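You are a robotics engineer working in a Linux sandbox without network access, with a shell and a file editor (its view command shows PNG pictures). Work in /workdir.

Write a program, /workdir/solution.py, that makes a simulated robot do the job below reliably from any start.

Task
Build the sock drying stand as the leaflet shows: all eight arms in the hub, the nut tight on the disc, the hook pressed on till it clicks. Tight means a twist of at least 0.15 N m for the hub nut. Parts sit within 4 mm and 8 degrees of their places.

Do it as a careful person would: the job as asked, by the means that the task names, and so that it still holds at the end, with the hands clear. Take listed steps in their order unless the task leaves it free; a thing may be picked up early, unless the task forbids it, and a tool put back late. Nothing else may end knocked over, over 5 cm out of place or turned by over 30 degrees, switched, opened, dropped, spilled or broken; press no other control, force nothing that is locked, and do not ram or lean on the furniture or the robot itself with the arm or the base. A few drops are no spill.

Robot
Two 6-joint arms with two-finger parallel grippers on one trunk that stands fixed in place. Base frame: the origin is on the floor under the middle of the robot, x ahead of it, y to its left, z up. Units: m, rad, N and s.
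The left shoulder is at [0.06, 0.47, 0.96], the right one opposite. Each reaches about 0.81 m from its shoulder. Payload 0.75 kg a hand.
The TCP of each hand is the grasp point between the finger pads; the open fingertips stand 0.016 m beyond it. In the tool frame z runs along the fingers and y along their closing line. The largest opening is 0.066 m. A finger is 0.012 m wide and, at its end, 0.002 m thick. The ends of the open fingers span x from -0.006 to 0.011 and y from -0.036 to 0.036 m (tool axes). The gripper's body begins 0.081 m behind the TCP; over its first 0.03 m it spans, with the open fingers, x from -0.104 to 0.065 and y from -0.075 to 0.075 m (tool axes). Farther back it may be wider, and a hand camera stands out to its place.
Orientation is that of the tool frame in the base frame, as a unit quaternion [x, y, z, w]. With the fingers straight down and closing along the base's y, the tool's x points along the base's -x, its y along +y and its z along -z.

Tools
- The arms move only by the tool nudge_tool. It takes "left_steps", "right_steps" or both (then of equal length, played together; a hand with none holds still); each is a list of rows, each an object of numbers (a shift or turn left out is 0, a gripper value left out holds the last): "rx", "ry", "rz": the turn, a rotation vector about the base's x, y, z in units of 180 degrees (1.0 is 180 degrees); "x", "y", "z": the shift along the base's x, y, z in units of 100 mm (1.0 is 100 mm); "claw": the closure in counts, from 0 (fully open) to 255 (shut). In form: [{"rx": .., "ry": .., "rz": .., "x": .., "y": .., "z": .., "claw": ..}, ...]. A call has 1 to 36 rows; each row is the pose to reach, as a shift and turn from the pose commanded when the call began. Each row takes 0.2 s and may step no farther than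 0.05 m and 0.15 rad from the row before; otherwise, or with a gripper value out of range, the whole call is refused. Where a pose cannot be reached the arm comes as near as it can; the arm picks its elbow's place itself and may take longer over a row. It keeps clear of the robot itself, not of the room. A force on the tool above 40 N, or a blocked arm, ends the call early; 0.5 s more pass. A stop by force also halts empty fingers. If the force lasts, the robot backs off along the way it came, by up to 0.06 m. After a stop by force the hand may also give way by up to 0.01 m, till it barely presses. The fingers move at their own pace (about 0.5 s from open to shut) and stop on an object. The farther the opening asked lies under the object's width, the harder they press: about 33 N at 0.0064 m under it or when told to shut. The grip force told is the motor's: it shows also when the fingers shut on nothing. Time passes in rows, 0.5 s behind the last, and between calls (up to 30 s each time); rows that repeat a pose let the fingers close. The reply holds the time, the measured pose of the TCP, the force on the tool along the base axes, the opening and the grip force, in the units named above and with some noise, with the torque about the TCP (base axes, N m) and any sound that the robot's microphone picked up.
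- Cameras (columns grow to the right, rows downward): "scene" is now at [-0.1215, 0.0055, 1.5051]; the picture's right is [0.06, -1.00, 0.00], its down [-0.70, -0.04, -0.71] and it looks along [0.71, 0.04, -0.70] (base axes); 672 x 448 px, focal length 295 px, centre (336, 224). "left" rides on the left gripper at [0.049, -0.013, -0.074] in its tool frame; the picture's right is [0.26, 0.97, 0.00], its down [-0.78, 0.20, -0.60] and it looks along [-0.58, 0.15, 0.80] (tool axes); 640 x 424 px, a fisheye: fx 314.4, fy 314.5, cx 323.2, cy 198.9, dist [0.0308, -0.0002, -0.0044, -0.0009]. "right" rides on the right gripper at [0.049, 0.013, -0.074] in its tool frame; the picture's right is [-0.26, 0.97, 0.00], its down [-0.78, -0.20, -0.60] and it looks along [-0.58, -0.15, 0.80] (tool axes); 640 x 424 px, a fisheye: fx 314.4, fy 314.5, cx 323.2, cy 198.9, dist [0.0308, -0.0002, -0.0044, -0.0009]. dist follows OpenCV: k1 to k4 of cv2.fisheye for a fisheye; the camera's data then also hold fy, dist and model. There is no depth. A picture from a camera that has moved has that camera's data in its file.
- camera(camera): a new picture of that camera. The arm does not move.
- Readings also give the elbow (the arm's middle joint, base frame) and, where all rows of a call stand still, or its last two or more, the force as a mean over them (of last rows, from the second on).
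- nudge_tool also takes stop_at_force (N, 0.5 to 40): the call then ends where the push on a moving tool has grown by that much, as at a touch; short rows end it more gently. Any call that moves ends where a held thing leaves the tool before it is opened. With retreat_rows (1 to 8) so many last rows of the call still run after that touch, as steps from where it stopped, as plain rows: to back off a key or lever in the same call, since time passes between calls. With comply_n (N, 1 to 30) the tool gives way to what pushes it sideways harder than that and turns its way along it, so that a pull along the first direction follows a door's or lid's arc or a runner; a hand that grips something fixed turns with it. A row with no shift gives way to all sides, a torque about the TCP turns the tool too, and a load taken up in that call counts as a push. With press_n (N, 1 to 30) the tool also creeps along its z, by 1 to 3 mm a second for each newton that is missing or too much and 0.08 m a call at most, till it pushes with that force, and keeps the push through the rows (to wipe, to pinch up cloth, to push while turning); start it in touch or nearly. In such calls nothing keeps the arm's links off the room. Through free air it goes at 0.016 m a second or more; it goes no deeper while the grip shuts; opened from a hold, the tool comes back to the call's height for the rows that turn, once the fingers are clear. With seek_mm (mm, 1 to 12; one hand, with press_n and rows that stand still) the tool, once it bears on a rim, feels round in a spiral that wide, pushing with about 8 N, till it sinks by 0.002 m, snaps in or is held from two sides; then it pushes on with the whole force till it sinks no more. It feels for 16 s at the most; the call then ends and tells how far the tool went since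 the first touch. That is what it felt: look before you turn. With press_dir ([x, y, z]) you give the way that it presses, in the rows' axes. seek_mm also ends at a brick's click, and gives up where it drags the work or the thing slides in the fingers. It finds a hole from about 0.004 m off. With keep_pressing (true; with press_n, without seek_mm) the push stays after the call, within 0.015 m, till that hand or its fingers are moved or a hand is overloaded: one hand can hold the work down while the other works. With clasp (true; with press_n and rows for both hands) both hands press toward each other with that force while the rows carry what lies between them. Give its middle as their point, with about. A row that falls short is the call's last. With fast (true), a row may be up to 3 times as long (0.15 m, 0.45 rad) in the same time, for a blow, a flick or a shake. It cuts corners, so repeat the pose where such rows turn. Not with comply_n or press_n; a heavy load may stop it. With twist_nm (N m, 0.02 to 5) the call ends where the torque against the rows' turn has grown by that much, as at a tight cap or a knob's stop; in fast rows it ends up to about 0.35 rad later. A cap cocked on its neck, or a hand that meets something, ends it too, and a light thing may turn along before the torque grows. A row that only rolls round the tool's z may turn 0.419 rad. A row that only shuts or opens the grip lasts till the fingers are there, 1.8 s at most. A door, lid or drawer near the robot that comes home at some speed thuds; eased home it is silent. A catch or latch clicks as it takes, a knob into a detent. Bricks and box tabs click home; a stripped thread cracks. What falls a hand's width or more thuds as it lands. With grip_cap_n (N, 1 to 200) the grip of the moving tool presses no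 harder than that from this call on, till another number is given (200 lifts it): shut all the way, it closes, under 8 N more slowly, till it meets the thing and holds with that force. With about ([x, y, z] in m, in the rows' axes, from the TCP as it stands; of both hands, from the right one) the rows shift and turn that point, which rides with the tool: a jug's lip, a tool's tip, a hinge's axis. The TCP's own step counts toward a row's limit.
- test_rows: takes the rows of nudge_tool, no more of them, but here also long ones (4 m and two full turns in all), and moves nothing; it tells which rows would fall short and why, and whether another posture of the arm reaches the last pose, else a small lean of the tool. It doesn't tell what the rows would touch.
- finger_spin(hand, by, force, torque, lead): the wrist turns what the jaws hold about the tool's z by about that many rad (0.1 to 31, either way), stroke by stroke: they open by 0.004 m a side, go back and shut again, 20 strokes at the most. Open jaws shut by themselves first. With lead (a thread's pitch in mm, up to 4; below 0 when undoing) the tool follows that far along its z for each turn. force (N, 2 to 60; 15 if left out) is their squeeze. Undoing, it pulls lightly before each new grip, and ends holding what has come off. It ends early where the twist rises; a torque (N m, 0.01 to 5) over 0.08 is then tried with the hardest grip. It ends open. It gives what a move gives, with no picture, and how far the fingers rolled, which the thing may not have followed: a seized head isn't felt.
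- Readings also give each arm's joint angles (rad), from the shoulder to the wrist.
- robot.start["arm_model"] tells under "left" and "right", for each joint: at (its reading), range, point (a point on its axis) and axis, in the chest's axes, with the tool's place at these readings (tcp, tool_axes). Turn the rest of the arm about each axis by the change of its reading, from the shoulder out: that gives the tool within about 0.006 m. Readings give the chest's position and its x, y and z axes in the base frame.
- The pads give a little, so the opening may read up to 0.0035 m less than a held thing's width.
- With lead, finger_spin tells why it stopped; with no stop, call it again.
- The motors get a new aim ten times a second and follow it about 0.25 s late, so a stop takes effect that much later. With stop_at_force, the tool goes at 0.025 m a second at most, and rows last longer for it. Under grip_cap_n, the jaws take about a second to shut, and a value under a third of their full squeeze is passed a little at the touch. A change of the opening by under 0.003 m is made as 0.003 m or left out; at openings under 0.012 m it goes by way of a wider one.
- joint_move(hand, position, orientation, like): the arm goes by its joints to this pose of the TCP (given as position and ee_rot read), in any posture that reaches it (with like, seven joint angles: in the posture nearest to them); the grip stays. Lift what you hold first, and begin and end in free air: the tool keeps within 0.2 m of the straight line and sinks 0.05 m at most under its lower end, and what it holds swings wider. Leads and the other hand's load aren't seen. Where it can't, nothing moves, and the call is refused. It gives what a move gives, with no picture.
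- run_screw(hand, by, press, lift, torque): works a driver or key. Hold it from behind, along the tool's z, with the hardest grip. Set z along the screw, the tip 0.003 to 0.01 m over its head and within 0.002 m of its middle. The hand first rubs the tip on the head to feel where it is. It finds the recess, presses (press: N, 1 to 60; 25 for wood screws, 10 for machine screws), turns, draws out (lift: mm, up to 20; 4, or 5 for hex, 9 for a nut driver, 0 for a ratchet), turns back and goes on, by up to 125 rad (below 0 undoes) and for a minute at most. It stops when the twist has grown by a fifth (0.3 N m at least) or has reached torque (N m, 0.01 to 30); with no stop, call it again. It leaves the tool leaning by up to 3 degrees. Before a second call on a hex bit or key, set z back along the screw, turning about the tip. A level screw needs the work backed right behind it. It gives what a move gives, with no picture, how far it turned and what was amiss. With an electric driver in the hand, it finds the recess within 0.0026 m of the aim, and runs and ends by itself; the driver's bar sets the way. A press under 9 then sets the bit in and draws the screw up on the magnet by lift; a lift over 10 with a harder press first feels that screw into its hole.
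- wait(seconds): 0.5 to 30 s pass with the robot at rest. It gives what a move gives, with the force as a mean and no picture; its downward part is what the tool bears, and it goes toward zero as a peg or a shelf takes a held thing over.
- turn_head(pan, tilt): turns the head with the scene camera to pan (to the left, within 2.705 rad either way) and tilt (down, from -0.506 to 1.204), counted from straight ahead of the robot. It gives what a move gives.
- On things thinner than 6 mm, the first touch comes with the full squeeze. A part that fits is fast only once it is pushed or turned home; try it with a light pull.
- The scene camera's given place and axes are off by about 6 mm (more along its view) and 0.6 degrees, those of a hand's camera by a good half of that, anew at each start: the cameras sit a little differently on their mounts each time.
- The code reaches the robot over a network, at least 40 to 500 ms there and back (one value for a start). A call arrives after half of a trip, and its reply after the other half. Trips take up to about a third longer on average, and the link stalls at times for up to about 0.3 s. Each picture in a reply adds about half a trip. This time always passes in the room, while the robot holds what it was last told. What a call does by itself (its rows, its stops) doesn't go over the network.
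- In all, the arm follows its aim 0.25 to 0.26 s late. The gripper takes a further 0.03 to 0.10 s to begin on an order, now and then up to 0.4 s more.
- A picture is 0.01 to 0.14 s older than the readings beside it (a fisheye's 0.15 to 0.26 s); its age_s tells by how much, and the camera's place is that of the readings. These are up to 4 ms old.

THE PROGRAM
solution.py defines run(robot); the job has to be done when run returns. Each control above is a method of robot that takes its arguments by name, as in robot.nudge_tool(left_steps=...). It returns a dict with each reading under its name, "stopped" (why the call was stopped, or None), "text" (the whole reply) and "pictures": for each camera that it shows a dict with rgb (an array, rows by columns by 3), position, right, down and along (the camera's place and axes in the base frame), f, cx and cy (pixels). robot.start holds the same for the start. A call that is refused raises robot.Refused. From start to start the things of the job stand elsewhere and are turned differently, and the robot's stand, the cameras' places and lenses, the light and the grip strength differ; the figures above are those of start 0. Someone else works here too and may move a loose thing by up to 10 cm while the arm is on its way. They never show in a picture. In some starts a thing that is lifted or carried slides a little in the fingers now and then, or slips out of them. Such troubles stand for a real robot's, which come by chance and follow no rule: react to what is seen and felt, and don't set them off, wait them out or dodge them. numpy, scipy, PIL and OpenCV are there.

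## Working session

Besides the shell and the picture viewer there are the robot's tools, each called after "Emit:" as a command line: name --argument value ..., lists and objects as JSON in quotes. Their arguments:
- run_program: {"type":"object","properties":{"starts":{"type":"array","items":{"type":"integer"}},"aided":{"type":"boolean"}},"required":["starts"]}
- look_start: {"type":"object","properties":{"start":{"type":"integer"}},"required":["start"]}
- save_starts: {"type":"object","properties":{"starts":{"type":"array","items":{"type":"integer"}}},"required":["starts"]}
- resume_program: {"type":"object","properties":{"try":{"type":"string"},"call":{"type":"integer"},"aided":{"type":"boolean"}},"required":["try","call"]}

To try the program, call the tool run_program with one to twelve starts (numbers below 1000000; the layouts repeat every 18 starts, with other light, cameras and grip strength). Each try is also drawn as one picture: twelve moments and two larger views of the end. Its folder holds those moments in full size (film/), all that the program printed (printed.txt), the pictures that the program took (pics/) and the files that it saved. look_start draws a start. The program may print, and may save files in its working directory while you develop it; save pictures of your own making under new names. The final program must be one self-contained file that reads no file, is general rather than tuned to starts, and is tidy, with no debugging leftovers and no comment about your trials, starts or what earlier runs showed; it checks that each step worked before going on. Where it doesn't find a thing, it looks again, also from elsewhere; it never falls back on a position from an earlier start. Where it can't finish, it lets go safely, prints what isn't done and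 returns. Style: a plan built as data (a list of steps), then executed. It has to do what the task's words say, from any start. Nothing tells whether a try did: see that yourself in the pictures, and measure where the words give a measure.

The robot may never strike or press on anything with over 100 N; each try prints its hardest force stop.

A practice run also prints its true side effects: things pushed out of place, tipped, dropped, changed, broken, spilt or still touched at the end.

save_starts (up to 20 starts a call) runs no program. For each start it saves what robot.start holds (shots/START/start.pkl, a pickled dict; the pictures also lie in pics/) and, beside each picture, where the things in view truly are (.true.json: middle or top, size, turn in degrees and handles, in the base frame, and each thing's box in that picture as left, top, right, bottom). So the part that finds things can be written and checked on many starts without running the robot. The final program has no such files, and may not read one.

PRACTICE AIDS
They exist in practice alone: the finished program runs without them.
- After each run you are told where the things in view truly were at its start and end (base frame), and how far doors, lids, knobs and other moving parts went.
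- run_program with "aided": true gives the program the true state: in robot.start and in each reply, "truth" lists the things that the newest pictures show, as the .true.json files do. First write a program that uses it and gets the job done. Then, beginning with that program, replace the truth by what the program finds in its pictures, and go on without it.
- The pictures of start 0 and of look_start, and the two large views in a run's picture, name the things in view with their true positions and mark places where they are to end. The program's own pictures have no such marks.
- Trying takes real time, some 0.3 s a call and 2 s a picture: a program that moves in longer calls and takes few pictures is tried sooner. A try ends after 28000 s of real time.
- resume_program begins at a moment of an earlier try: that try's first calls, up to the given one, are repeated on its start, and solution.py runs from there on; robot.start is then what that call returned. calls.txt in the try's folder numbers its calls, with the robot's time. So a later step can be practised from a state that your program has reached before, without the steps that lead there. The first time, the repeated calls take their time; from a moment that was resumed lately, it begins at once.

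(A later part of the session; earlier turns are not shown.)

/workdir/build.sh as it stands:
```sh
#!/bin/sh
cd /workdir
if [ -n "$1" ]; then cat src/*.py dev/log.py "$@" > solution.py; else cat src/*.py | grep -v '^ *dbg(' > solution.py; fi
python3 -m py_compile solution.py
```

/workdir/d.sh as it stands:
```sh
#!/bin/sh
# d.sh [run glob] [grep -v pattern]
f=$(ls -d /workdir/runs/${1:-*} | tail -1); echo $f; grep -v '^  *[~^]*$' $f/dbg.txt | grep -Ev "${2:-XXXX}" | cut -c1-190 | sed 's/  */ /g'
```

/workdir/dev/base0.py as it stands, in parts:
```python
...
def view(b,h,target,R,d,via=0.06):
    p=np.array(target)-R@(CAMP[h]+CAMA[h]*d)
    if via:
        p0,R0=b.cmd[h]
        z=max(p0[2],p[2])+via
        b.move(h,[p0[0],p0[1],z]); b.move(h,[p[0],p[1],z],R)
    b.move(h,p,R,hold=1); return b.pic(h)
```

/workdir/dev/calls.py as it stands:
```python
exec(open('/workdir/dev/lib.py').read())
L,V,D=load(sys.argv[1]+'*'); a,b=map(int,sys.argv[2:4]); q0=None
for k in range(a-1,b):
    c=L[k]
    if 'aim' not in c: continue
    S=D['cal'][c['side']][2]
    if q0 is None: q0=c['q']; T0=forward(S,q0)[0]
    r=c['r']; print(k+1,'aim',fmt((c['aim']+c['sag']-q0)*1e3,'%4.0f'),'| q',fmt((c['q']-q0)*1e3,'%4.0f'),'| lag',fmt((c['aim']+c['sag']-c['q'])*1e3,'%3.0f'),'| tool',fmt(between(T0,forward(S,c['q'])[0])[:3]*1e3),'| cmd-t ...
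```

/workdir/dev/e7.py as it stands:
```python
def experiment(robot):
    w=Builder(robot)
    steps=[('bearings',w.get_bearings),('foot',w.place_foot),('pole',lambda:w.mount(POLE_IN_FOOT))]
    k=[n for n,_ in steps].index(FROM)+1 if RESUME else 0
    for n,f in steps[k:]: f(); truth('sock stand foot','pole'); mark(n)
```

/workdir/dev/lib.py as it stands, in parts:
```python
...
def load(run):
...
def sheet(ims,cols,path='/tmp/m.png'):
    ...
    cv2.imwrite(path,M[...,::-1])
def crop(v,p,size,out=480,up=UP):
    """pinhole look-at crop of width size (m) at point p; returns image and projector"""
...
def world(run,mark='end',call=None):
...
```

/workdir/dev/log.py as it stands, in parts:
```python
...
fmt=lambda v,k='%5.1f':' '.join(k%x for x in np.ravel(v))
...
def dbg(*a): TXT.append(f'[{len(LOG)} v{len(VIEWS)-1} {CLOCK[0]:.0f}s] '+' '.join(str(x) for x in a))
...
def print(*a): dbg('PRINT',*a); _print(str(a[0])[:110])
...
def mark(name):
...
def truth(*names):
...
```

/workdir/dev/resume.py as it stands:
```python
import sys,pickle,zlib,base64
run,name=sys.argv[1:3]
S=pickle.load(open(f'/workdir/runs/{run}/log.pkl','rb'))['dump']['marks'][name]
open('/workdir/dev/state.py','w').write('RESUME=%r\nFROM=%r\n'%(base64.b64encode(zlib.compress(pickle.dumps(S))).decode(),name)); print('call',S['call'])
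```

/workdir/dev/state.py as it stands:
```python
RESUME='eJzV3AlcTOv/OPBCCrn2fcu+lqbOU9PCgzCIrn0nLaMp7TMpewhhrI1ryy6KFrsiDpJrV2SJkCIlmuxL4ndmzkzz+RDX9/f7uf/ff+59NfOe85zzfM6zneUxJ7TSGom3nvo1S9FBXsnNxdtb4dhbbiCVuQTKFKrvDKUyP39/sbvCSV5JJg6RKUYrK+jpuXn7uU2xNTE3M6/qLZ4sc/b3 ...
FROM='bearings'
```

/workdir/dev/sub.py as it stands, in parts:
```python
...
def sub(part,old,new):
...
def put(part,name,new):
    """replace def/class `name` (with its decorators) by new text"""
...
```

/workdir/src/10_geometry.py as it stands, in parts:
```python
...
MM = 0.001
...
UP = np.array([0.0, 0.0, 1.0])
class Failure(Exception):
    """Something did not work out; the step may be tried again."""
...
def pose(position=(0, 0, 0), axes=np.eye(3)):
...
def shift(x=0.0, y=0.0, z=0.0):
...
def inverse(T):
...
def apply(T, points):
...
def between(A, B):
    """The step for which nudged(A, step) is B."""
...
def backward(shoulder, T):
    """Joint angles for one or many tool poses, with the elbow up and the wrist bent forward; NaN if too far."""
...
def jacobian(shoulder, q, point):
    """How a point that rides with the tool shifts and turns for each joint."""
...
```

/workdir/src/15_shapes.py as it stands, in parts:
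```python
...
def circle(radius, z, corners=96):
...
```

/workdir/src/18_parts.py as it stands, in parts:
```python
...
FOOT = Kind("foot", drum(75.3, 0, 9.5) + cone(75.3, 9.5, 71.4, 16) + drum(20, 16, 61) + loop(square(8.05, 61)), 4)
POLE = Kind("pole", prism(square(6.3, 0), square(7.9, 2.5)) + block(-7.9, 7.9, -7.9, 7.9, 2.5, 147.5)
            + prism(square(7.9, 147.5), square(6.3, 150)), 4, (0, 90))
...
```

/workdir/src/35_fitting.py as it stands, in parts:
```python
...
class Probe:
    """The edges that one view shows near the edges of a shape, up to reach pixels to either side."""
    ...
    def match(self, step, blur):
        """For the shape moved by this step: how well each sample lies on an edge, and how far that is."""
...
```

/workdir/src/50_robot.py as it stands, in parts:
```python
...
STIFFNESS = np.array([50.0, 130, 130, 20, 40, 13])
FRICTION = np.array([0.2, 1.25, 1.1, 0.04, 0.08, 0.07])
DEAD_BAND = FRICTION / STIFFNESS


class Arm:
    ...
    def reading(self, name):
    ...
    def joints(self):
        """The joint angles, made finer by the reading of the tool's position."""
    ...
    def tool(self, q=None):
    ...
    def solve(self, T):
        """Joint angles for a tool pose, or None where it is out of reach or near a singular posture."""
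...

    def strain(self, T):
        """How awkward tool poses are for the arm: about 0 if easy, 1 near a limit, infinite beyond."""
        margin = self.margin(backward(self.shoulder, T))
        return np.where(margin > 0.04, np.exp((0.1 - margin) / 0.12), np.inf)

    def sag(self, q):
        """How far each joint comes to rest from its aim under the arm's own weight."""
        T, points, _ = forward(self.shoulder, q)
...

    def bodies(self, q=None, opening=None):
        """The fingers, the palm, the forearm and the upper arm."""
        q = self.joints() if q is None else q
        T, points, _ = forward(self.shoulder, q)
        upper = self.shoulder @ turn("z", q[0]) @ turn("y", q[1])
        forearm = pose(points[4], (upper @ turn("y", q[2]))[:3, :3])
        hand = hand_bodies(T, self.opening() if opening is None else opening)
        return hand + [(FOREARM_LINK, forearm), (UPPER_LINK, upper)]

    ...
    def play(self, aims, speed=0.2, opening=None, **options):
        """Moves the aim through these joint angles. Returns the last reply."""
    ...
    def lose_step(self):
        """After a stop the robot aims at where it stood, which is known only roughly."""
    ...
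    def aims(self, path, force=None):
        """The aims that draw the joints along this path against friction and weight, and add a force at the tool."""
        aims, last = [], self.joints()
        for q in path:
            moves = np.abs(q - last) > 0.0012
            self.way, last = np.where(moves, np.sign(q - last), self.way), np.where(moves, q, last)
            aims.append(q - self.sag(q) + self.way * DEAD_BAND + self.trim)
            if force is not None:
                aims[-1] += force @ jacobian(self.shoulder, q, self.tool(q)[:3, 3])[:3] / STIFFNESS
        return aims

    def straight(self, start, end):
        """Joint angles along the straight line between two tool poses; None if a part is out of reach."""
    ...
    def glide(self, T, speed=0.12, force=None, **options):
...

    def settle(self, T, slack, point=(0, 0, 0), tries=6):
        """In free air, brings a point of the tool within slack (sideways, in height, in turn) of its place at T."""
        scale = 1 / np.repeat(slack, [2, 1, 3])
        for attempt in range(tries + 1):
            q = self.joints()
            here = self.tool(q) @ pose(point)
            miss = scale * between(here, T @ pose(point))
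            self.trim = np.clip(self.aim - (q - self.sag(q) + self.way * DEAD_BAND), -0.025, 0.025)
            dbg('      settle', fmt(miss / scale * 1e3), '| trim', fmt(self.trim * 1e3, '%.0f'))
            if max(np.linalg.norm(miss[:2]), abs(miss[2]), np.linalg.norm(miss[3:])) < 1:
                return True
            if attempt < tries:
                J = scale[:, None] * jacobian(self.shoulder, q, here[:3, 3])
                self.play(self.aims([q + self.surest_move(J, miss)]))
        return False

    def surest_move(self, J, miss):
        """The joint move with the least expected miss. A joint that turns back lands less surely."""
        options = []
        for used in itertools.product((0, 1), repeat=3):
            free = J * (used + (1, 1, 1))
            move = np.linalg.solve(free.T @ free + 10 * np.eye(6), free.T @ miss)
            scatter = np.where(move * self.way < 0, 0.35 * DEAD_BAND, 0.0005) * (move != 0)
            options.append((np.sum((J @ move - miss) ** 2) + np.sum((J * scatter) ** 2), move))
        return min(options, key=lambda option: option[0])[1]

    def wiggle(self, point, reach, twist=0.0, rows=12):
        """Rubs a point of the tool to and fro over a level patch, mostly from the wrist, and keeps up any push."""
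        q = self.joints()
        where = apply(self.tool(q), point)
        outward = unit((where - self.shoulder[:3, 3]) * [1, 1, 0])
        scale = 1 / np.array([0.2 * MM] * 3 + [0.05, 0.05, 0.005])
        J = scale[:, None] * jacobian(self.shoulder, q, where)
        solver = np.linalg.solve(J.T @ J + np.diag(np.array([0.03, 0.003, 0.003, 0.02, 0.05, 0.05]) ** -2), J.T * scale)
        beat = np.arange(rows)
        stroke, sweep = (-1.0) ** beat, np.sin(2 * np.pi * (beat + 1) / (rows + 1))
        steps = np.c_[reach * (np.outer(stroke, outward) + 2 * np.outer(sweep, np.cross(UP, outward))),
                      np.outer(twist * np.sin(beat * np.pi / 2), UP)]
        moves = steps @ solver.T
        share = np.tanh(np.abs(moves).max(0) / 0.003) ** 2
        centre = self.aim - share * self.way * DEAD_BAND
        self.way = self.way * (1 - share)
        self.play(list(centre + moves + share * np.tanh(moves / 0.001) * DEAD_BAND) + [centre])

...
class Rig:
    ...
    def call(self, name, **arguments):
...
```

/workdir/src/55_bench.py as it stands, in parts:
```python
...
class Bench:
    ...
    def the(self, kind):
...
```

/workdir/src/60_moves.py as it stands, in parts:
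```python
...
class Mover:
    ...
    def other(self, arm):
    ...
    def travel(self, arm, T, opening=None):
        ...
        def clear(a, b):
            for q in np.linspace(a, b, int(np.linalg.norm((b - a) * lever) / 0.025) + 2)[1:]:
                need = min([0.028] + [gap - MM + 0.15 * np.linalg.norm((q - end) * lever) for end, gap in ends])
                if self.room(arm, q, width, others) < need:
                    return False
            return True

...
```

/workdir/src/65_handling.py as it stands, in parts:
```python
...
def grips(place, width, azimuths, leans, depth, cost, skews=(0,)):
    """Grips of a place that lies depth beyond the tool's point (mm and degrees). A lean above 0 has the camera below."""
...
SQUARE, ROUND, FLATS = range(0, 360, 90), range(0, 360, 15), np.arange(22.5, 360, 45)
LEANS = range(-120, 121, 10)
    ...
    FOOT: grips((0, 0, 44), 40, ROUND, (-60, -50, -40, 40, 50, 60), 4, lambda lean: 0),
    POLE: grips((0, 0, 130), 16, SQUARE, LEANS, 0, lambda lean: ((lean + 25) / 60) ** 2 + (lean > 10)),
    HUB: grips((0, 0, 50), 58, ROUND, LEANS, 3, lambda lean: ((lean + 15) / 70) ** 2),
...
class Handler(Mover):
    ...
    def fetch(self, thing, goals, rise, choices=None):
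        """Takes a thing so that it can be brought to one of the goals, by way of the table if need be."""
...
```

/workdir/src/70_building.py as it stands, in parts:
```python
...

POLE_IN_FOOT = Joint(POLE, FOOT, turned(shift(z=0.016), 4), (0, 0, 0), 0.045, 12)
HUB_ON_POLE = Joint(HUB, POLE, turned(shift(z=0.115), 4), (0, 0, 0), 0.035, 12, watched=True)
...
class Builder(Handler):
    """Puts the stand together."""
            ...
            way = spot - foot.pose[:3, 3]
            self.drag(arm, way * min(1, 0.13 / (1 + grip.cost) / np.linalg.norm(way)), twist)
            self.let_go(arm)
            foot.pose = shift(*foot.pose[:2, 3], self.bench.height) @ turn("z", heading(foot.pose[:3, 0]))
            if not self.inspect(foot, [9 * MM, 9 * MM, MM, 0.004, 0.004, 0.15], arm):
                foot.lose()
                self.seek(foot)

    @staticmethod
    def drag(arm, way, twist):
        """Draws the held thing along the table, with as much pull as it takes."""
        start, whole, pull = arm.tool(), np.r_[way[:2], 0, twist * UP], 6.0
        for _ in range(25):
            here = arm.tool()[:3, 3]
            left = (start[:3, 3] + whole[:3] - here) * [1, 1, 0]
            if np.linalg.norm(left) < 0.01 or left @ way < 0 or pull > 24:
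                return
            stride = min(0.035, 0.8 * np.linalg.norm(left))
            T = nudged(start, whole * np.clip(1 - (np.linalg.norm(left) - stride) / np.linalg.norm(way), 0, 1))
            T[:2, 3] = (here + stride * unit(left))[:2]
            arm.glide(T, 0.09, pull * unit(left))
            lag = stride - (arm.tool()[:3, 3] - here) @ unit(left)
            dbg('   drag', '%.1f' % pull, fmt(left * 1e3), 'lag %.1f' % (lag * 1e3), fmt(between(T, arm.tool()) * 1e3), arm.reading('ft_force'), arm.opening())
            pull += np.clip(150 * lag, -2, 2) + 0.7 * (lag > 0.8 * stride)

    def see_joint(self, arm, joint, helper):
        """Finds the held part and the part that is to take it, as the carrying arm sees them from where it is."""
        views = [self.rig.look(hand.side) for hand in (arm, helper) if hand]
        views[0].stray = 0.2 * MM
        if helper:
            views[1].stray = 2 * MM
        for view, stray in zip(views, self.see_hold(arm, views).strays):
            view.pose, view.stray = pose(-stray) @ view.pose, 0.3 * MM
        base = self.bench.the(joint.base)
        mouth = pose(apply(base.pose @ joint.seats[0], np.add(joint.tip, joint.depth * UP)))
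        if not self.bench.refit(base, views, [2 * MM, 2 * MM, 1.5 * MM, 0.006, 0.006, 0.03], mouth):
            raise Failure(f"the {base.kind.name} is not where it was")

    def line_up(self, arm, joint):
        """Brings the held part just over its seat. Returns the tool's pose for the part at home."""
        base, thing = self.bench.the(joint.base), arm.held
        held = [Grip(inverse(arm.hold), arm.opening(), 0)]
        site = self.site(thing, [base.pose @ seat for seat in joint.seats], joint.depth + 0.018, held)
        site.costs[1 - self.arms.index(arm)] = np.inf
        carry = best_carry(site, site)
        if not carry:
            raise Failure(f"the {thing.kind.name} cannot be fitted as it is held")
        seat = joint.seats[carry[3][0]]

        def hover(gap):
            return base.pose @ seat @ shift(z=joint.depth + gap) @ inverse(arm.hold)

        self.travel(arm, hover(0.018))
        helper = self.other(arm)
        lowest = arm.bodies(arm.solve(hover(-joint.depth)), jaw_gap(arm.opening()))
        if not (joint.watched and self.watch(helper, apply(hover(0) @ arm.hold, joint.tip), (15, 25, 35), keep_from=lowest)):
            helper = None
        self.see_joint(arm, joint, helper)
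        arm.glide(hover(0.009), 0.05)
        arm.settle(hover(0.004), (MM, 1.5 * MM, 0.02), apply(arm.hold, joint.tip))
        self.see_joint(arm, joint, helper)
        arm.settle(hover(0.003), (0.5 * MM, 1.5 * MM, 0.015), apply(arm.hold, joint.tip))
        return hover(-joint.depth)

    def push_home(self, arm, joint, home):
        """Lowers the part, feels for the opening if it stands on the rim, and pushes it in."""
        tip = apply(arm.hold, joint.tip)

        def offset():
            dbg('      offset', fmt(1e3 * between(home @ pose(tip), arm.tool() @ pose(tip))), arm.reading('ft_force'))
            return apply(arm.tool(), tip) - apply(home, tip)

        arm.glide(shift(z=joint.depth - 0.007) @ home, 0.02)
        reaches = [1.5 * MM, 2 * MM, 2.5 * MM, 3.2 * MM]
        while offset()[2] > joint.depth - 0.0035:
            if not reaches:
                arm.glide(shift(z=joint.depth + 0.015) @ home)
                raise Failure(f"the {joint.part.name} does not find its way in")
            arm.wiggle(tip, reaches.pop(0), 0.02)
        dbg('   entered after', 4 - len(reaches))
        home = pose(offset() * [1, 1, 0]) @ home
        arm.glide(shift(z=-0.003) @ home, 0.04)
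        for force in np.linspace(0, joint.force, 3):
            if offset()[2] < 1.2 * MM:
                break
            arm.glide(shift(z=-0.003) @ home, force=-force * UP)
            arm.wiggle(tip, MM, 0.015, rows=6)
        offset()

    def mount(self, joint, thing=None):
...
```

```bash
cd /workdir && cat > /tmp/p.py <<'EOF'
exec(open('/workdir/dev/sub.py').read())
sub('50','''FRICTION = np.array([0.2, 1.25, 1.1, 0.04, 0.08, 0.07])
DEAD_BAND = FRICTION / STIFFNESS
''','''IDLE_FRICTION = np.array([0.2, 0.15, 0.25, 0.04, 0.07, 0.07])
''')
sub('50','''    def bodies(self, q=None, opening=None):''','''    def dead_band(self, q):
        """How far each joint trails its aim through friction, which grows with the load."""
        return IDLE_FRICTION / STIFFNESS + 0.55 * np.abs(self.sag(q))

    def bodies(self, q=None, opening=None):''')
sub('50','aims.append(q - self.sag(q) + self.way * DEAD_BAND + self.trim)','aims.append(q - self.sag(q) + self.way * self.dead_band(q) + self.trim)')
sub('50','''            self.trim = np.clip(self.aim - (q - self.sag(q) + self.way * DEAD_BAND), -0.025, 0.025)
''','''            self.trim = self.aim - (q - self.sag(q) + self.way * self.dead_band(q))
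            self.trim /= max(1, np.abs(self.trim).max() / 0.05)
''')
sub('50','self.surest_move(J, miss)]','self.surest_move(J, miss, self.dead_band(q))]')
sub('50','def surest_move(self, J, miss):','def surest_move(self, J, miss, dead_band):')
sub('50','0.35 * DEAD_BAND','0.35 * dead_band')
sub('50','share * self.way * DEAD_BAND','share * self.way * self.dead_band(q)')
sub('50','np.tanh(moves / 0.001) * DEAD_BAND','np.tanh(moves / 0.001) * self.dead_band(q)')
put('50','strain','''
    def strain(self, T):
        """How awkward tool poses are for the arm: about 0 if easy, 1 near a limit or stretched, infinite beyond."""
        q = backward(self.shoulder, T)
        margin = self.margin(q)
        return np.where(margin > 0.04, np.exp((0.1 - margin) / 0.12) + 2 * np.maximum(1.25 - q[..., 2], 0) ** 2, np.inf)
''')
sub('60','gap - MM + 0.15 * np.linalg.norm((q - end) * lever) for end, gap in ends])','gap - 2 * MM + 0.12 * max(np.linalg.norm((q - end) * lever) - 0.05, 0)\n                                      for end, gap in ends])')
put('70','push_home','''
    def push_home(self, arm, joint, home):
        """Lowers the part, feels for the opening if it stands on the rim, and pushes it in."""
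        tip = apply(arm.hold, joint.tip)

        def offset():
            dbg('      offset', fmt(1e3 * between(home @ pose(tip), arm.tool() @ pose(tip))), arm.reading('ft_force'))
            return apply(arm.tool(), tip) - apply(home, tip)

        arm.press(shift(z=joint.depth - 0.002) @ home, 2, 0.02)
        reaches = [1.5 * MM, 2 * MM, 2.5 * MM, 3.2 * MM]
        while offset()[2] > joint.depth - 0.0035:
            if not reaches:
                arm.glide(shift(z=joint.depth + 0.015) @ home)
                raise Failure(f"the {joint.part.name} does not find its way in")
            arm.wiggle(tip, reaches.pop(0), 0.02)
        dbg('   entered after', 4 - len(reaches))
        home = pose(offset() * [1, 1, 0]) @ home
        for force in np.linspace(3, joint.force, 3):
            arm.press(home, force, 0.04)
            if offset()[2] < 1.2 * MM:
                break
            arm.wiggle(tip, MM, 0.015, rows=6)
        offset()
''')
sub('50','''    def settle(self,''','''    def press(self, T, push, speed):
        """Goes straight to a pose and then bears down on what is there."""
        path = self.straight(self.tool(), T)
        if path is None:
            raise Failure(f"the {self.side} arm cannot reach there")
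        return self.play(self.aims(path) + self.aims(path[-1:], -push * UP), speed)

    def settle(self,''')
sub('65','POLE: grips((0, 0, 130), 16, SQUARE, LEANS, 0, lambda lean: ((lean + 25) / 60) ** 2 + (lean > 10)),','POLE: grips((0, 0, 130), 16, SQUARE, LEANS, 3, lambda lean: ((lean + 25) / 90) ** 2 + (lean > 10)),')
sub('70','(0, 0, 0), 0.045, 12)','(0, 0, 0), 0.045, 12, watched=True)')
EOF
python3 /tmp/p.py; python3 dev/resume.py 011_start6 foot; ./build.sh dev/state.py dev/e7.py; head -3 runs/011_start6/calls.txt; tail -1 runs/011_start6/calls.txt
```

```text
call 39
1 1.0 s joint_move
2 2.6 s nudge_tool
3 3.7 s joint_move
132 182.5 s nudge_tool
```

```bash
cd /workdir && cat > dev/resume.py <<'EOF'
import sys,pickle,zlib,base64,glob,os
run,name=sys.argv[1:3]; d=glob.glob(f'/workdir/runs/{run}*')[0]
P=pickle.load(open(d+'/log.pkl','rb')); S=P['dump']['marks'][name]
base=int(open(d+'/calls.txt').read().strip().split('\n')[-1].split()[0])-len(P['log'])
open('/workdir/dev/state.py','w').write('RESUME=%r\nFROM=%r\n'%(base64.b64encode(zlib.compress(pickle.dumps(S))).decode(),name)); print(os.path.basename(d),'call',S['call']+base)
EOF
python3 dev/resume.py 011_start6 foot
```

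```text
011_start6 call 107
```

Emit:
resume_program --try "011_start6" --call 107 --aided true

```text
start 6: the program ran to its end; ended at 189 s after 28 calls; force stops 0; side effects: sa pole is still touched; picture: runs/012_start6/film.png
truly, at the start (base frame, m): sock stand foot middle [0.571, -0.045, 0.768], turned -135.0 degrees; square pole middle [0.638, -0.423, 0.821], turned -77.0 degrees; sock stand hub middle [0.615, -0.351, 0.794], turned -104.0 degrees; peg arm middle [0.417, 0.183, 0.782], turned -80.0 degrees; peg arm middle [0.452, 0.189, 0.782], turned -80.0 degrees; peg arm middle [0.488, 0.195, 0.782], turned -80.0 degrees; peg arm middle [0.523, 0.202, 0.782], turned -80.0 degrees; peg arm middle [0.559, 0.208, 0.782], turned -80.0 degrees; peg arm middle [0.594, 0.214, 0.782], turned -80.0 degrees; peg arm middle [0.63, 0.22, 0.782], turned -80.0 degrees; peg arm middle [0.665, 0.227, 0.782], turned -80.0 degrees; locking disc middle [0.468, -0.353, 0.751], turned 155.0 degrees; hub nut middle [0.369, -0.394, 0.752], turned -21.0 degrees; sock stand hook middle [0.54, -0.337, 0.752], turned 108.0 degrees
truly, at the end (base frame, m): sock stand foot middle [0.379, -0.01, 0.768], turned -118.0 degrees; square pole middle [0.381, -0.009, 0.891], turned -29.0 degrees; sock stand hub middle [0.614, -0.351, 0.794], turned -104.0 degrees; peg arm middle [0.417, 0.183, 0.782], turned -80.0 degrees; peg arm middle [0.452, 0.189, 0.782], turned -80.0 degrees; peg arm middle [0.488, 0.195, 0.782], turned -80.0 degrees; peg arm middle [0.523, 0.202, 0.782], turned -80.0 degrees; peg arm middle [0.559, 0.208, 0.782], turned -80.0 degrees; peg arm middle [0.594, 0.214, 0.782], turned -80.0 degrees; peg arm middle [0.63, 0.22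, 0.782], turned -80.0 degrees; peg arm middle [0.665, 0.227, 0.782], turned -80.0 degrees; locking disc middle [0.467, -0.353, 0.751], turned 155.0 degrees; hub nut middle [0.369, -0.394, 0.752], turned -21.0 degrees; sock stand hook middle [0.539, -0.337, 0.752], turned 108.0 degrees; arm board middle [0.542, 0.201, 0.769], turned -80.0 degrees
809, in <lambda>
    steps=[('bearings',w.get_bearings),('foot',w.place_foot),('pole',lambda:w.mount(POLE_IN_FOOT))]
                                                                            ~~~~~~~^^^^^^^^^^^^^^
  File "solution.py", line 1731, in mount
    self.push_home(arm, joint, home)
    ~~~~~~~~~~~~~~^^^^^^^^^^^^^^^^^^
  File "solution.py", line 1715, in push_home
    raise Failure(f"the {joint.part.name} does not find its way in")
<run_path>.Failure: the pole does not find its way in
```

```bash
cd /workdir && ./d.sh
```

```text
/workdir/runs/012_start6
[0 v-1 0s] fetch pole (0.639860978869345, 1, 38, [0, 3])
[0 v-1 0s] grasp pole right lean 10 x up -0.17 cost 0.2
[0 v-1 0s] travel right [0, 4, 1] 0.06 0.69 1.00 0.04 1.28 -0.18 room 30 25
[2 v0 149s] refit pole m 0.51 s 75 -0.1 -0.4 -3.8 -2.9 2.8 -13.7 
[3 v0 150s] settle 0.1 4.2 0.6 -0.0 -5.3 5.4 | trim 8 -4 5 -1 -7 2
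[4 v0 151s] settle 0.6 -1.0 2.2 0.1 -7.6 4.5 | trim 5 -6 5 1 -8 -5
[5 v0 152s] settle -1.1 -0.5 -2.8 0.8 4.1 1.4 | trim 4 -6 11 2 -10 -8
[6 v0 152s] settle -0.4 -0.5 1.0 1.0 3.8 0.6 | trim 4 -7 9 0 -5 -8
[7 v0 154s] shut 0.0148 32.9 0.2 0.6 -1.3 -1.0 -3.2 -0.4
[9 v1 155s] refit pole m 0.51 s 74 -2.9 0.4 2.9 2.4 31.3 0.0 
[9 v1 155s] travel right [0, 3, 1] 0.96 0.58 1.10 0.01 1.25 -0.08 room 9 18
[10 v1 160s] travel left [0, 1] -0.63 0.41 2.19 -1.99 0.74 2.52 room 30 30
[13 v3 167s] refit pole m 0.52 s 147 1.9 1.2 -0.1 14.6 -21.0 4.8 
[13 v3 167s] refit foot m 0.59 s 163 -1.3 0.4 0.2 3.4 8.1 20.7 
[14 v3 168s] settle -0.0 3.7 -4.2 4.5 -1.3 9.5 | trim 3 6 -13 3 3 -7
[15 v3 169s] settle -0.3 -0.5 0.2 -4.2 -3.2 -0.3 | trim 3 5 -12 2 4 -7
[17 v5 169s] refit pole m 0.53 s 154 0.2 0.1 0.2 -1.8 -1.0 13.3 
[17 v5 169s] refit foot m 0.55 s 154 -0.0 0.2 -0.4 -1.2 0.7 17.4 
[17 v5 169s] settle -0.5 -0.4 -1.4 -3.6 -1.6 3.7 | trim 3 5 -12 2 4 -7
[18 v5 171s] settle -0.5 -1.0 -1.0 -4.5 -0.5 -4.2 | trim 3 7 -13 1 7 -3
[19 v5 172s] settle 1.5 0.4 0.4 0.8 -8.3 2.8 | trim 3 6 -12 -2 3 -6
[20 v5 172s] settle -1.0 -1.1 0.4 -3.7 -1.3 2.8 | trim 3 5 -11 -1 7 -9
[21 v5 173s] settle -0.3 1.3 0.9 4.8 -3.0 -6.5 | trim 3 3 -11 1 5 -3
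[22 v5 174s] settle 0.3 0.2 -0.4 4.4 -8.0 0.4 | trim 3 -1 -1 1 -6 -4
[23 v5 175s] offset 0.9 1.4 45.3 7.6 -4.2 -1.3 [7. 8.1 4.4]
[24 v5 179s] offset -0.5 -1.3 44.9 3.9 -0.5 -5.4 [3.4 5.3 6.9]
[25 v5 182s] offset -1.1 -1.4 44.9 4.3 1.5 -5.9 [1.9 2.9 2.6]
[26 v5 185s] offset -0.1 -2.5 44.6 1.1 0.8 -5.0 [-0.4 0.8 1.1]
[27 v5 188s] offset -1.5 -3.2 42.3 -1.8 1.9 1.3 [-0.5 0.2 -1.6]
[28 v5 189s] Traceback (most recent call last):
 File "solution.py", line 1802, in run
 try: experiment(robot)
 File "solution.py", line 1811, in experiment
 for n,f in steps[k:]: f(); truth('sock stand foot','pole'); mark(n)
 File "solution.py", line 1809, in <lambda>
 steps=[('bearings',w.get_bearings),('foot',w.place_foot),('pole',lambda:w.mount(POLE_IN_FOOT))]
 File "solution.py", line 1731, in mount
 self.push_home(arm, joint, home)
 File "solution.py", line 1715, in push_home
 raise Failure(f"the {joint.part.name} does not find its way in")
<run_path>.Failure: the pole does not find its way in

[28 v5 189s] MARK end
[28 v5 189s] cpu 1.698549028 wall 52.20720434188843
```

```bash
cd /workdir && python3 dev/calls.py 012 22 28; cat > dev/fits.py <<'EOF'
# fits.py RUN size_mm kind local_z(mm or x,y,z) view...   overlays all stored fits
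exec(open('/workdir/dev/lib.py').read())
L,V,D=load(sys.argv[1]+'*'); KINDS={k.name:k for k in list(globals().values()) if isinstance(k,Kind)}
size=float(sys.argv[2])*MM; p=np.array(eval(sys.argv[4]) if ',' in sys.argv[4] else (0,0,float(sys.argv[4])))*MM; ims=[]
for n in map(int,sys.argv[5:]):
    v=V[n]; F={k:v.pose@T for k,T,m in v.fits}
    if sys.argv[3] not in F: ims.append(cv2.resize(v.rgb,(400,265))); continue
    im,pr=crop(v,apply(F[sys.argv[3]],p),size,400)
    for k,T in F.items():
        P=Probe(KINDS[k].shape,T,v,[(KINDS[j].shape,U,0) for j,U in F.items() if j!=k],4)
        if P.count:
            for q,h in zip(pr(P.points),P.match(np.zeros(6),1.0)[0]): cv2.circle(im,tuple(int(x) for x in np.clip(q,-1e4,1e4)*16),16,(0,0,255) if h>0.3 else (255,0,0),-1,cv2.LINE_AA,4)
    cv2.putText(im,f'{n}{v.camera[0]}',(5,20),0,0.6,(255,0,255),1); ims.append(im)
sheet(ims,min(4,len(ims)))
EOF
python3 dev/fits.py 012 60 foot 61 2 3 4 5
```

```text
22 aim   -1   10   -8    3   -3    1 | q    0    0    0    0    0    0 | lag  -1  10  -8   3  -3   1 | tool   0.0   0.0   0.0 | cmd-tool  1.5  1.8 -2.7 F -7 -10 -2
23 aim    9  -11   43   -6  -39    3 | q    2  -13   35   -3  -39    2 | lag   8   2   9  -3   0   1 | tool  -0.4  -0.0  -3.1 | cmd-tool -4.3  0.3 -3.9 F 7 8 4
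24 aim    6  -11   43   -5  -37   -3 | q    1  -18   45   -3  -39    5 | lag   5   7  -2  -2   2  -8 | tool  -1.3  -2.2  -3.5 | cmd-tool -2.1  1.2 -3.6 F 3 5 7
25 aim    5  -11   43   -4  -36   -3 | q    0  -19   46   -1  -38    5 | lag   5   8  -3  -3   2  -8 | tool  -1.7  -2.4  -3.5 | cmd-tool -1.6  1.2 -3.7 F 2 3 3
26 aim    5  -10   43   -4  -36   -3 | q   -1  -17   44   -3  -35    3 | lag   6   7  -0  -1  -1  -6 | tool  -0.8  -3.1  -3.7 | cmd-tool -2.6  1.9 -3.6 F -0 1 1
27 aim    5  -10   43   -4  -36   -3 | q    1  -17   51   -3  -40   -2 | lag   5   7  -8  -1   3  -1 | tool  -2.0  -3.4  -6.1 | cmd-tool -1.4  2.2 -1.3 F -0 0 -2
28 aim    9  -28  -18   -6   15    4 | q    0  -18  -15   -7   21    2 | lag   9 -10  -4   1  -6   2 | tool   0.7  -1.0  14.1 | cmd-tool -3.0  4.8  7.0 F -2 -3 -5
```

View /tmp/m.png

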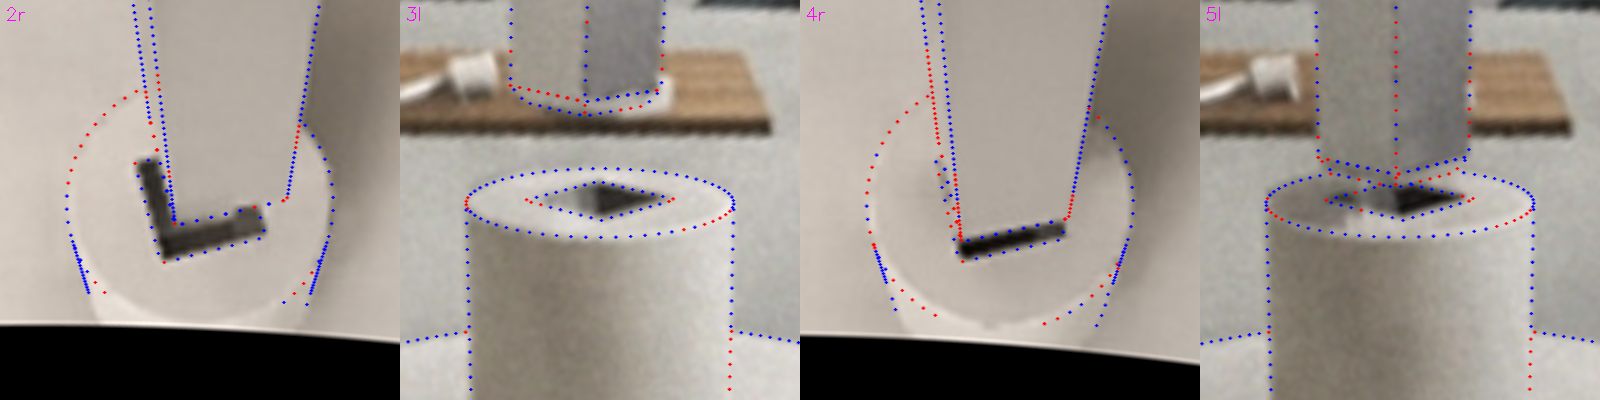

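```bash
cd /workdir && cat > dev/e8.py <<'EOF'
def experiment(robot):
    w=Builder(robot); joint=POLE_IN_FOOT; thing,base=w.bench.the(POLE),w.bench.the(FOOT)
    arm=w.fetch(thing,[base.pose@s for s in joint.seats],joint.depth+0.018)
    home=w.line_up(arm,joint); mark('lined'); seat=inverse(base.pose)@home@arm.hold; helper=w.other(arm)
    def rel(): return between(np.eye(4),inverse(base.pose@seat@shift(z=joint.depth))@arm.tool()@arm.hold)*1e3
    def see(tag):
        a=rel(); w.see_joint(arm,joint,helper); dbg('EXP',tag,'enc',fmt(a[:3]),'| seen',fmt(rel()),arm.reading('ft_force'))
    for k,(dx,dy) in enumerate([(1,0),(0,1),(2.5,0),(0,-2.5),(-2,2)]):
        T=lambda z:base.pose@seat@shift(dx*MM,dy*MM,joint.depth+z)@inverse(arm.hold)
        arm.settle(T(0.003),(0.5*MM,1.5*MM,0.015),apply(arm.hold,joint.tip)); dbg('EXP trial',dx,dy,fmt(rel()))
        if k<2:
            arm.press(T(-0.001),2,0.02); see('2N')
            arm.press(T(-0.001),7,0.02); see('7N')
        else:
            r=w.rig.call('nudge_tool',**{arm.side+'_steps':[{'x':0}]*2},press_n=10,press_dir=[0,0,-1],seek_mm=5); see('seek'); arm.lose_step()
        truth('pole')
        arm.glide(T(0.012),0.04); arm.settle(T(0.008),(2*MM,2*MM,0.02)); see('up')
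EOF
./build.sh dev/state.py dev/e8.py
```

```text
(no output)
```

Emit:
resume_program --try "011_start6" --call 107 --aided true

```text
start 6: the program ran to its end; ended at 281 s after 97 calls; force stops 0; side effects: sa pole is still touched; picture: runs/013_start6/film.png
truly, at the start (base frame, m): sock stand foot middle [0.571, -0.045, 0.768], turned -135.0 degrees; square pole middle [0.638, -0.423, 0.821], turned -77.0 degrees; sock stand hub middle [0.615, -0.351, 0.794], turned -104.0 degrees; peg arm middle [0.417, 0.183, 0.782], turned -80.0 degrees; peg arm middle [0.452, 0.189, 0.782], turned -80.0 degrees; peg arm middle [0.488, 0.195, 0.782], turned -80.0 degrees; peg arm middle [0.523, 0.202, 0.782], turned -80.0 degrees; peg arm middle [0.559, 0.208, 0.782], turned -80.0 degrees; peg arm middle [0.594, 0.214, 0.782], turned -80.0 degrees; peg arm middle [0.63, 0.22, 0.782], turned -80.0 degrees; peg arm middle [0.665, 0.227, 0.782], turned -80.0 degrees; locking disc middle [0.468, -0.353, 0.751], turned 155.0 degrees; hub nut middle [0.369, -0.394, 0.752], turned -21.0 degrees; sock stand hook middle [0.54, -0.337, 0.752], turned 108.0 degrees
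truly, at the end (base frame, m): sock stand foot middle [0.379, -0.01, 0.768], turned -118.0 degrees; square pole middle [0.379, -0.007, 0.881], turned -28.0 degrees; sock stand hub middle [0.614, -0.351, 0.794], turned -104.0 degrees; peg arm middle [0.417, 0.183, 0.782], turned -80.0 degrees; peg arm middle [0.452, 0.189, 0.782], turned -80.0 degrees; peg arm middle [0.488, 0.195, 0.782], turned -80.0 degrees; peg arm middle [0.523, 0.202, 0.782], turned -80.0 degrees; peg arm middle [0.559, 0.208, 0.782], turned -80.0 degrees; peg arm middle [0.594, 0.214, 0.782], turned -80.0 degrees; peg arm middle [0.63, 0.22, 0.782], turned -80.0 degrees; peg arm middle [0.665, 0.227, 0.782], turned -80.0 degrees; locking disc middle [0.467, -0.353, 0.751], turned 155.0 degrees; hub nut middle [0.369, -0.394, 0.752], turned -21.0 degrees; sock stand hook middle [0.539, -0.337, 0.752], turned 108.0 degrees; arm board middle [0.542, 0.201, 0.769], turned -80.0 degrees
```

```bash
cd /workdir && f=$(ls -d runs/* | tail -1); grep -Ev 'settle|refit|travel' $f/dbg.txt | sed 's/  */ /g'
```

```text
[0 v-1 0s] fetch pole (0.639860978869345, 1, 38, [0, 3])
[0 v-1 0s] grasp pole right lean 10 x up -0.17 cost 0.2
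[7 v0 154s] shut 0.0148 33.6 0.9 -0.2 -0.8 -2.7 -4.9 -2.1
[28 v5 179s] MARK lined
[34 v5 184s] EXP trial 1 0 0.1 -0.0 3.2 -6.2 4.8 -3.2
[37 v7 185s] EXP 2N enc -0.1 0.0 -2.3 | seen -0.5 0.1 -2.3 7.5 5.0 -4.1 [4.5 7.6 0.6]
[40 v9 188s] EXP 7N enc -0.4 -3.8 -12.3 | seen -0.3 -1.0 -11.5 13.1 5.5 5.8 [1.1 4.3 6.6]
[40 v9 188s] TRUTH square pole [0.379, -0.011, 0.862] -28.0 1 [0.786, 0.937]
[46 v11 193s] EXP up enc 0.9 -1.0 7.9 | seen 0.9 4.1 7.5 28.1 -1.6 -11.4 [-5.3 -9.3 -1.5]
[47 v11 194s] EXP trial 0 1 0.3 1.0 2.5 2.0 2.4 0.1
[50 v13 196s] EXP 2N enc -0.7 -2.5 -7.7 | seen -0.1 0.3 -5.4 7.9 -1.3 -0.5 [-4.5 -6.9 -0.4]
[53 v15 199s] EXP 7N enc -0.7 -3.5 -18.1 | seen -0.5 -0.3 -19.0 7.5 -1.5 -7.5 [3.3 3.2 3.5]
[53 v15 199s] TRUTH square pole [0.379, -0.01, 0.853] -28.0 1 [0.778, 0.928]
[58 v17 203s] EXP up enc -0.1 -0.8 7.9 | seen -1.1 4.0 8.2 6.7 4.2 -2.8 [-5.8 -7. -0.6]
[60 v17 205s] EXP trial 2.5 0 2.1 0.3 1.7 -10.3 -2.8 4.0
[61 v17 222s] TEXT ['the right tool went since the first touch: [0.0017, 0.0059, -0.0021]']
[63 v19 222s] EXP seek enc 2.2 15.8 -0.3 | seen 3.5 3.1 0.9 -51.6 -11.4 32.7 [ 5.1 7.5 12.7]
[63 v19 222s] TRUTH square pole [0.385, -0.005, 0.874] -26.0 3 [0.798, 0.949]
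[67 v21 225s] EXP up enc 1.5 -1.2 6.1 | seen 1.4 1.3 5.5 19.3 1.3 -6.8 [ 5.8 8. -1.5]
[73 v21 231s] EXP trial 0 -2.5 1.2 -3.6 3.1 10.1 2.1 -1.7
[74 v21 249s] TEXT ['the right tool went since the first touch: [0.0013, -0.0038, -0.0024]']
[76 v23 249s] EXP seek enc 4.7 1.6 -2.5 | seen 2.6 -0.7 0.5 36.7 17.0 3.2 [ 3.8 9.1 10.5]
[76 v23 249s] TRUTH square pole [0.382, -0.015, 0.874] -27.0 3 [0.799, 0.949]
[83 v25 254s] EXP up enc 0.3 -4.1 6.6 | seen 0.9 -2.5 6.6 2.5 -3.8 4.5 [-2.4 -5.3 -1.1]
[89 v25 260s] EXP trial -2 2 -2.3 2.3 2.8 -2.9 4.3 5.6
[90 v25 277s] TEXT ['the right tool went since the first touch: [-0.0001, 0.0061, -0.0019]']
[92 v27 277s] EXP seek enc -3.4 13.4 -1.8 | seen -1.1 5.0 0.5 -48.4 -24.3 10.0 [-4.7 -8.1 9.5]
[92 v27 277s] TRUTH square pole [0.381, -0.001, 0.874] -27.0 3 [0.798, 0.949]
[97 v29 281s] EXP up enc -1.5 2.7 7.3 | seen -1.4 1.9 7.0 -3.9 -8.9 -12.1 [ 7.4 11.5 -0.3]
[97 v29 281s] MARK end
[97 v29 281s] cpu 4.494729963 wall 200.67502284049988
```

```bash
cd /workdir
cat > /tmp/p.py <<'EOF'
exec(open('/workdir/dev/sub.py').read())
put('50','settle','''
    def settle(self, T, slack, point=(0, 0, 0), tries=6):
        """In free air, brings a point of the tool within slack (sideways, in height, in turn) of its place at T."""
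        for _ in range(tries):
            miss = between(self.tool() @ pose(point), T @ pose(point)) / np.repeat(slack, [2, 1, 3])
            if max(np.linalg.norm(miss[:2]), abs(miss[2]), np.linalg.norm(miss[3:])) < 1:
                break
            self.correct(T, slack, point)
        self.take_trim()
        dbg('      settled', _, fmt(between(self.tool() @ pose(point), T @ pose(point)) * 1e3), '| trim', fmt(self.trim * 1e3, '%.0f'))

    def take_trim(self):
        """Notes how far the aim lies from where weight and friction alone would put it."""
        q = self.joints()
        self.trim = self.aim - (q - self.sag(q) + self.way * self.dead_band(q))
        self.trim /= max(1, np.abs(self.trim).max() / 0.05)

    def correct(self, T, slack, point, force=None):
        """One small move toward T: the one with the least expected miss, as a joint that turns back lands less surely."""
        q, scale, options = self.joints(), 1 / np.repeat(slack, [2, 1, 3]), []
        here = self.tool(q) @ pose(point)
        miss, J = scale * between(here, T @ pose(point)), scale[:, None] * jacobian(self.shoulder, q, here[:3, 3])
        for used in itertools.product((0, 1), repeat=3):
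            free = J * (used + (1, 1, 1))
            move = np.linalg.solve(free.T @ free + 10 * np.eye(6), free.T @ miss)
            scatter = np.where(move * self.way < 0, 0.35 * self.dead_band(q), 0.0005) * (move != 0)
            options.append((np.sum((J @ move - miss) ** 2) + np.sum((J * scatter) ** 2), move))
        self.take_trim()
        self.play(self.aims([q + min(options, key=lambda option: option[0])[1]], force))
''')
put('50','surest_move','')
put('50','wiggle','')
put('70','push_home','''
    @staticmethod
    def feel_in(arm, joint, home):
        """Lowers the part and, while it stands on the rim, slides it about under a light push. Tells whether it sank."""
        tip, rim, free_trim = apply(arm.hold, joint.tip), shift(z=joint.depth) @ home, arm.trim
        arm.press(shift(z=-MM) @ rim, 1.0, 0.02)
        for k in range(12):
            sunk = (apply(rim, tip) - apply(arm.tool(), tip))[2]
            dbg('      feel', fmt(1e3 * between(rim @ pose(tip), arm.tool() @ pose(tip))), arm.reading('ft_force'))
            if sunk > 3 * MM:
                break
            spot = 0.3 * MM * np.sqrt(k) * np.array([np.cos(2.4 * k), np.sin(2.4 * k)])
            arm.correct(shift(*spot, -sunk) @ rim, (0.3 * MM, MM, 0.03), tip, -0.2 * UP)
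        arm.trim = free_trim
        return sunk > 3 * MM

    @staticmethod
    def push_home(arm, joint, home):
        """Guides the part down, and pushes and rocks it where it sticks. Tells how far it stays over its seat."""
        def height():
            return arm.tool()[2, 3] - home[2, 3]

        push, stuck = 0.5, 0
        while height() > 0.5 * MM and stuck < 5:
            before = height()
            rock = min(stuck, 2) * MM * np.array([np.cos(2.4 * stuck), np.sin(2.4 * stuck)])
            arm.press(shift(*rock, max(before - (0.004 if stuck else 0.014), -MM)) @ home, push, 0.04)
            dbg('      push', push, fmt(1e3 * between(home, arm.tool())), arm.reading('ft_force'))
            if before - height() < 1.5 * MM:
                push, stuck = push + joint.force / 4, stuck + 1
        return height()
''')
sub('70','''        self.push_home(arm, joint, home)
''','''        if not self.feel_in(arm, joint, home):
            arm.glide(shift(z=joint.depth + 0.018) @ home)
            raise Failure(f"the {joint.part.name} does not find its way in")
        self.push_home(arm, joint, home)
''')
sub('70','''        arm.settle(hover(0.004), (MM, 1.5 * MM, 0.02), apply(arm.hold, joint.tip))
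        self.see_joint(arm, joint, helper)
        arm.settle(hover(0.003), (0.5 * MM, 1.5 * MM, 0.015), apply(arm.hold, joint.tip))
''','''        arm.settle(hover(0.005), (1.5 * MM, 2 * MM, 0.02), apply(arm.hold, joint.tip), 3)
        self.see_joint(arm, joint, helper)
        arm.settle(hover(0.0025), (0.7 * MM, 1.5 * MM, 0.015), apply(arm.hold, joint.tip), 3)
''')
EOF
python3 /tmp/p.py
cat > dev/e7.py <<'EOF'
def experiment(robot):
    w=Builder(robot)
    steps=[('bearings',w.get_bearings),('foot',w.place_foot),('pole',lambda:w.mount(POLE_IN_FOOT)),('hub',lambda:w.mount(HUB_ON_POLE))]
    k=[n for n,_ in steps].index(FROM)+1 if RESUME else 0
    for n,f in steps[k:]: f(); truth('sock stand foot','pole','hub'); mark(n)
EOF
./build.sh dev/state.py dev/e7.py
```

```text
(no output)
```

Emit:
resume_program --try "011_start6" --call 107 --aided true

```text
start 6: the program ran to its end; ended at 186 s after 35 calls; force stops 0; side effects: sa pole is still touched; picture: runs/014_start6/film.png
truly, at the start (base frame, m): sock stand foot middle [0.571, -0.045, 0.768], turned -135.0 degrees; square pole middle [0.638, -0.423, 0.821], turned -77.0 degrees; sock stand hub middle [0.615, -0.351, 0.794], turned -104.0 degrees; peg arm middle [0.417, 0.183, 0.782], turned -80.0 degrees; peg arm middle [0.452, 0.189, 0.782], turned -80.0 degrees; peg arm middle [0.488, 0.195, 0.782], turned -80.0 degrees; peg arm middle [0.523, 0.202, 0.782], turned -80.0 degrees; peg arm middle [0.559, 0.208, 0.782], turned -80.0 degrees; peg arm middle [0.594, 0.214, 0.782], turned -80.0 degrees; peg arm middle [0.63, 0.22, 0.782], turned -80.0 degrees; peg arm middle [0.665, 0.227, 0.782], turned -80.0 degrees; locking disc middle [0.468, -0.353, 0.751], turned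 155.0 degrees; hub nut middle [0.369, -0.394, 0.752], turned -21.0 degrees; sock stand hook middle [0.54, -0.337, 0.752], turned 108.0 degrees
truly, at the end (base frame, m): sock stand foot middle [0.379, -0.01, 0.768], turned -118.0 degrees; square pole middle [0.378, -0.011, 0.889], turned -29.0 degrees; sock stand hub middle [0.615, -0.351, 0.794], turned -104.0 degrees; peg arm middle [0.417, 0.183, 0.782], turned -80.0 degrees; peg arm middle [0.452, 0.189, 0.782], turned -80.0 degrees; peg arm middle [0.488, 0.195, 0.782], turned -80.0 degrees; peg arm middle [0.523, 0.202, 0.782], turned -80.0 degrees; peg arm middle [0.559, 0.208, 0.782], turned -80.0 degrees; peg arm middle [0.594, 0.214, 0.782], turned -80.0 degrees; peg arm middle [0.63, 0.22, 0.782], turned -80.0 degrees; peg arm middle [0.665, 0.227, 0.782], turned -80.0 degrees; locking disc middle [0.467, -0.353, 0.751], turned 155.0 degrees; hub nut middle [0.369, -0.394, 0.752], turned -21.0 degrees; sock stand hook middle [0.539, -0.338, 0.752], turned 108.0 degrees; arm board middle [0.542, 0.201, 0.769], turned -80.0 degrees
t','pole','hub'); mark(n)
                          ~^^
  File "solution.py", line 1803, in <lambda>
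    steps=[('bearings',w.get_bearings),('foot',w.place_foot),('pole',lambda:w.mount(POLE_IN_FOOT)),('hub',lambda:w.mount(HUB_ON_POLE))]
                                                                            ~~~~~~~^^^^^^^^^^^^^^
  File "solution.py", line 1724, in mount
    raise Failure(f"the {joint.part.name} does not find its way in")
<run_path>.Failure: the pole does not find its way in
```

```bash
cd /workdir && ./d.sh
```

```text
/workdir/runs/014_start6
[0 v-1 0s] fetch pole (0.639860978869345, 1, 38, [0, 3])
[0 v-1 0s] grasp pole right lean 10 x up -0.17 cost 0.2
[0 v-1 0s] travel right [0, 4, 1] 0.06 0.69 1.00 0.04 1.28 -0.18 room 30 25
[2 v0 149s] refit pole m 0.52 s 76 -0.2 -0.4 -3.7 -2.8 2.7 -16.7 
[4 v0 151s] settled 1 -0.1 -1.1 1.5 -0.0 -3.4 1.5 | trim 5 -5 4 2 -5 -8
[7 v0 153s] settled 1 -0.5 -0.1 -1.0 3.3 -1.8 -2.1 | trim 4 -9 12 0 -11 -4
[8 v0 154s] shut 0.0148 33.1 0.7 0.1 1.1 -3.2 1.1 2.1
[10 v1 156s] refit pole m 0.55 s 79 -3.7 0.9 0.6 6.8 32.1 4.7 
[10 v1 156s] travel right [0, 3, 1] 0.96 0.59 1.09 -0.00 1.26 -0.08 room 10 18
[11 v1 161s] travel left [0, 1] -0.63 0.41 2.19 -1.99 0.74 2.52 room 30 30
[14 v3 168s] refit pole m 0.57 s 163 2.9 2.0 1.3 19.1 -28.0 11.1 
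[14 v3 168s] refit foot m 0.58 s 160 -1.1 0.9 -0.5 3.2 8.3 18.8 
[17 v3 171s] settled 2 0.2 -1.0 -0.9 -0.4 -7.2 1.0 | trim 2 0 -2 0 -1 -7
[19 v5 171s] refit pole m 0.56 s 158 -0.2 -0.4 0.3 -2.5 -0.0 5.9 
[19 v5 171s] refit foot m 0.57 s 155 -0.3 -1.5 -0.2 -3.0 0.1 13.3 
[21 v5 173s] settled 2 0.2 0.4 0.6 10.1 -9.4 -0.6 | trim 2 2 -1 2 -3 -7
[22 v5 175s] feel -0.2 0.4 -1.9 3.2 1.0 -0.3 [7.6 8.8 3.6]
[23 v5 175s] feel -0.1 0.5 -1.9 3.8 0.5 -0.3 [6. 7.4 1.4]
[24 v5 176s] feel -0.1 0.5 -1.9 3.8 0.5 -0.3 [6.2 8.8 2.8]
[25 v5 177s] feel -1.3 -1.1 -2.2 -1.1 3.1 0.4 [0.6 0.2 2.1]
[26 v5 178s] feel -1.6 -1.3 -2.3 -2.4 3.4 1.0 [-1.7 -3.1 0.7]
[27 v5 179s] feel 0.2 0.2 -2.0 3.2 -3.1 1.2 [2.2 4.6 5.3]
[28 v5 180s] feel 0.2 0.2 -2.0 3.2 -3.1 1.2 [-0.2 0.5 2.5]
[29 v5 181s] feel 0.3 0.1 -2.0 2.0 -4.3 2.2 [4.1 5.5 3.9]
[30 v5 181s] feel 0.0 -0.0 -2.0 1.4 -3.9 -0.2 [1.2 0.6 3. ]
[31 v5 182s] feel -0.5 -0.5 -1.9 -0.1 -2.7 0.1 [-3.1 -5.4 -0.9]
[32 v5 183s] feel -0.5 -0.5 -1.9 -0.1 -2.7 0.1 [3.4 3.1 3.7]
[33 v5 184s] feel -0.6 -0.5 -1.9 0.1 -2.4 -1.9 [3.1 4.9 4.7]
[35 v5 186s] Traceback (most recent call last):
 File "solution.py", line 1796, in run
 try: experiment(robot)
 File "solution.py", line 1805, in experiment
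 for n,f in steps[k:]: f(); truth('sock stand foot','pole','hub'); mark(n)
 File "solution.py", line 1803, in <lambda>
 steps=[('bearings',w.get_bearings),('foot',w.place_foot),('pole',lambda:w.mount(POLE_IN_FOOT)),('hub',lambda:w.mount(HUB_ON_POLE))]
 File "solution.py", line 1724, in mount
 raise Failure(f"the {joint.part.name} does not find its way in")
<run_path>.Failure: the pole does not find its way in

[35 v5 186s] MARK end
[35 v5 186s] cpu 1.800076788 wall 45.620282888412476
```

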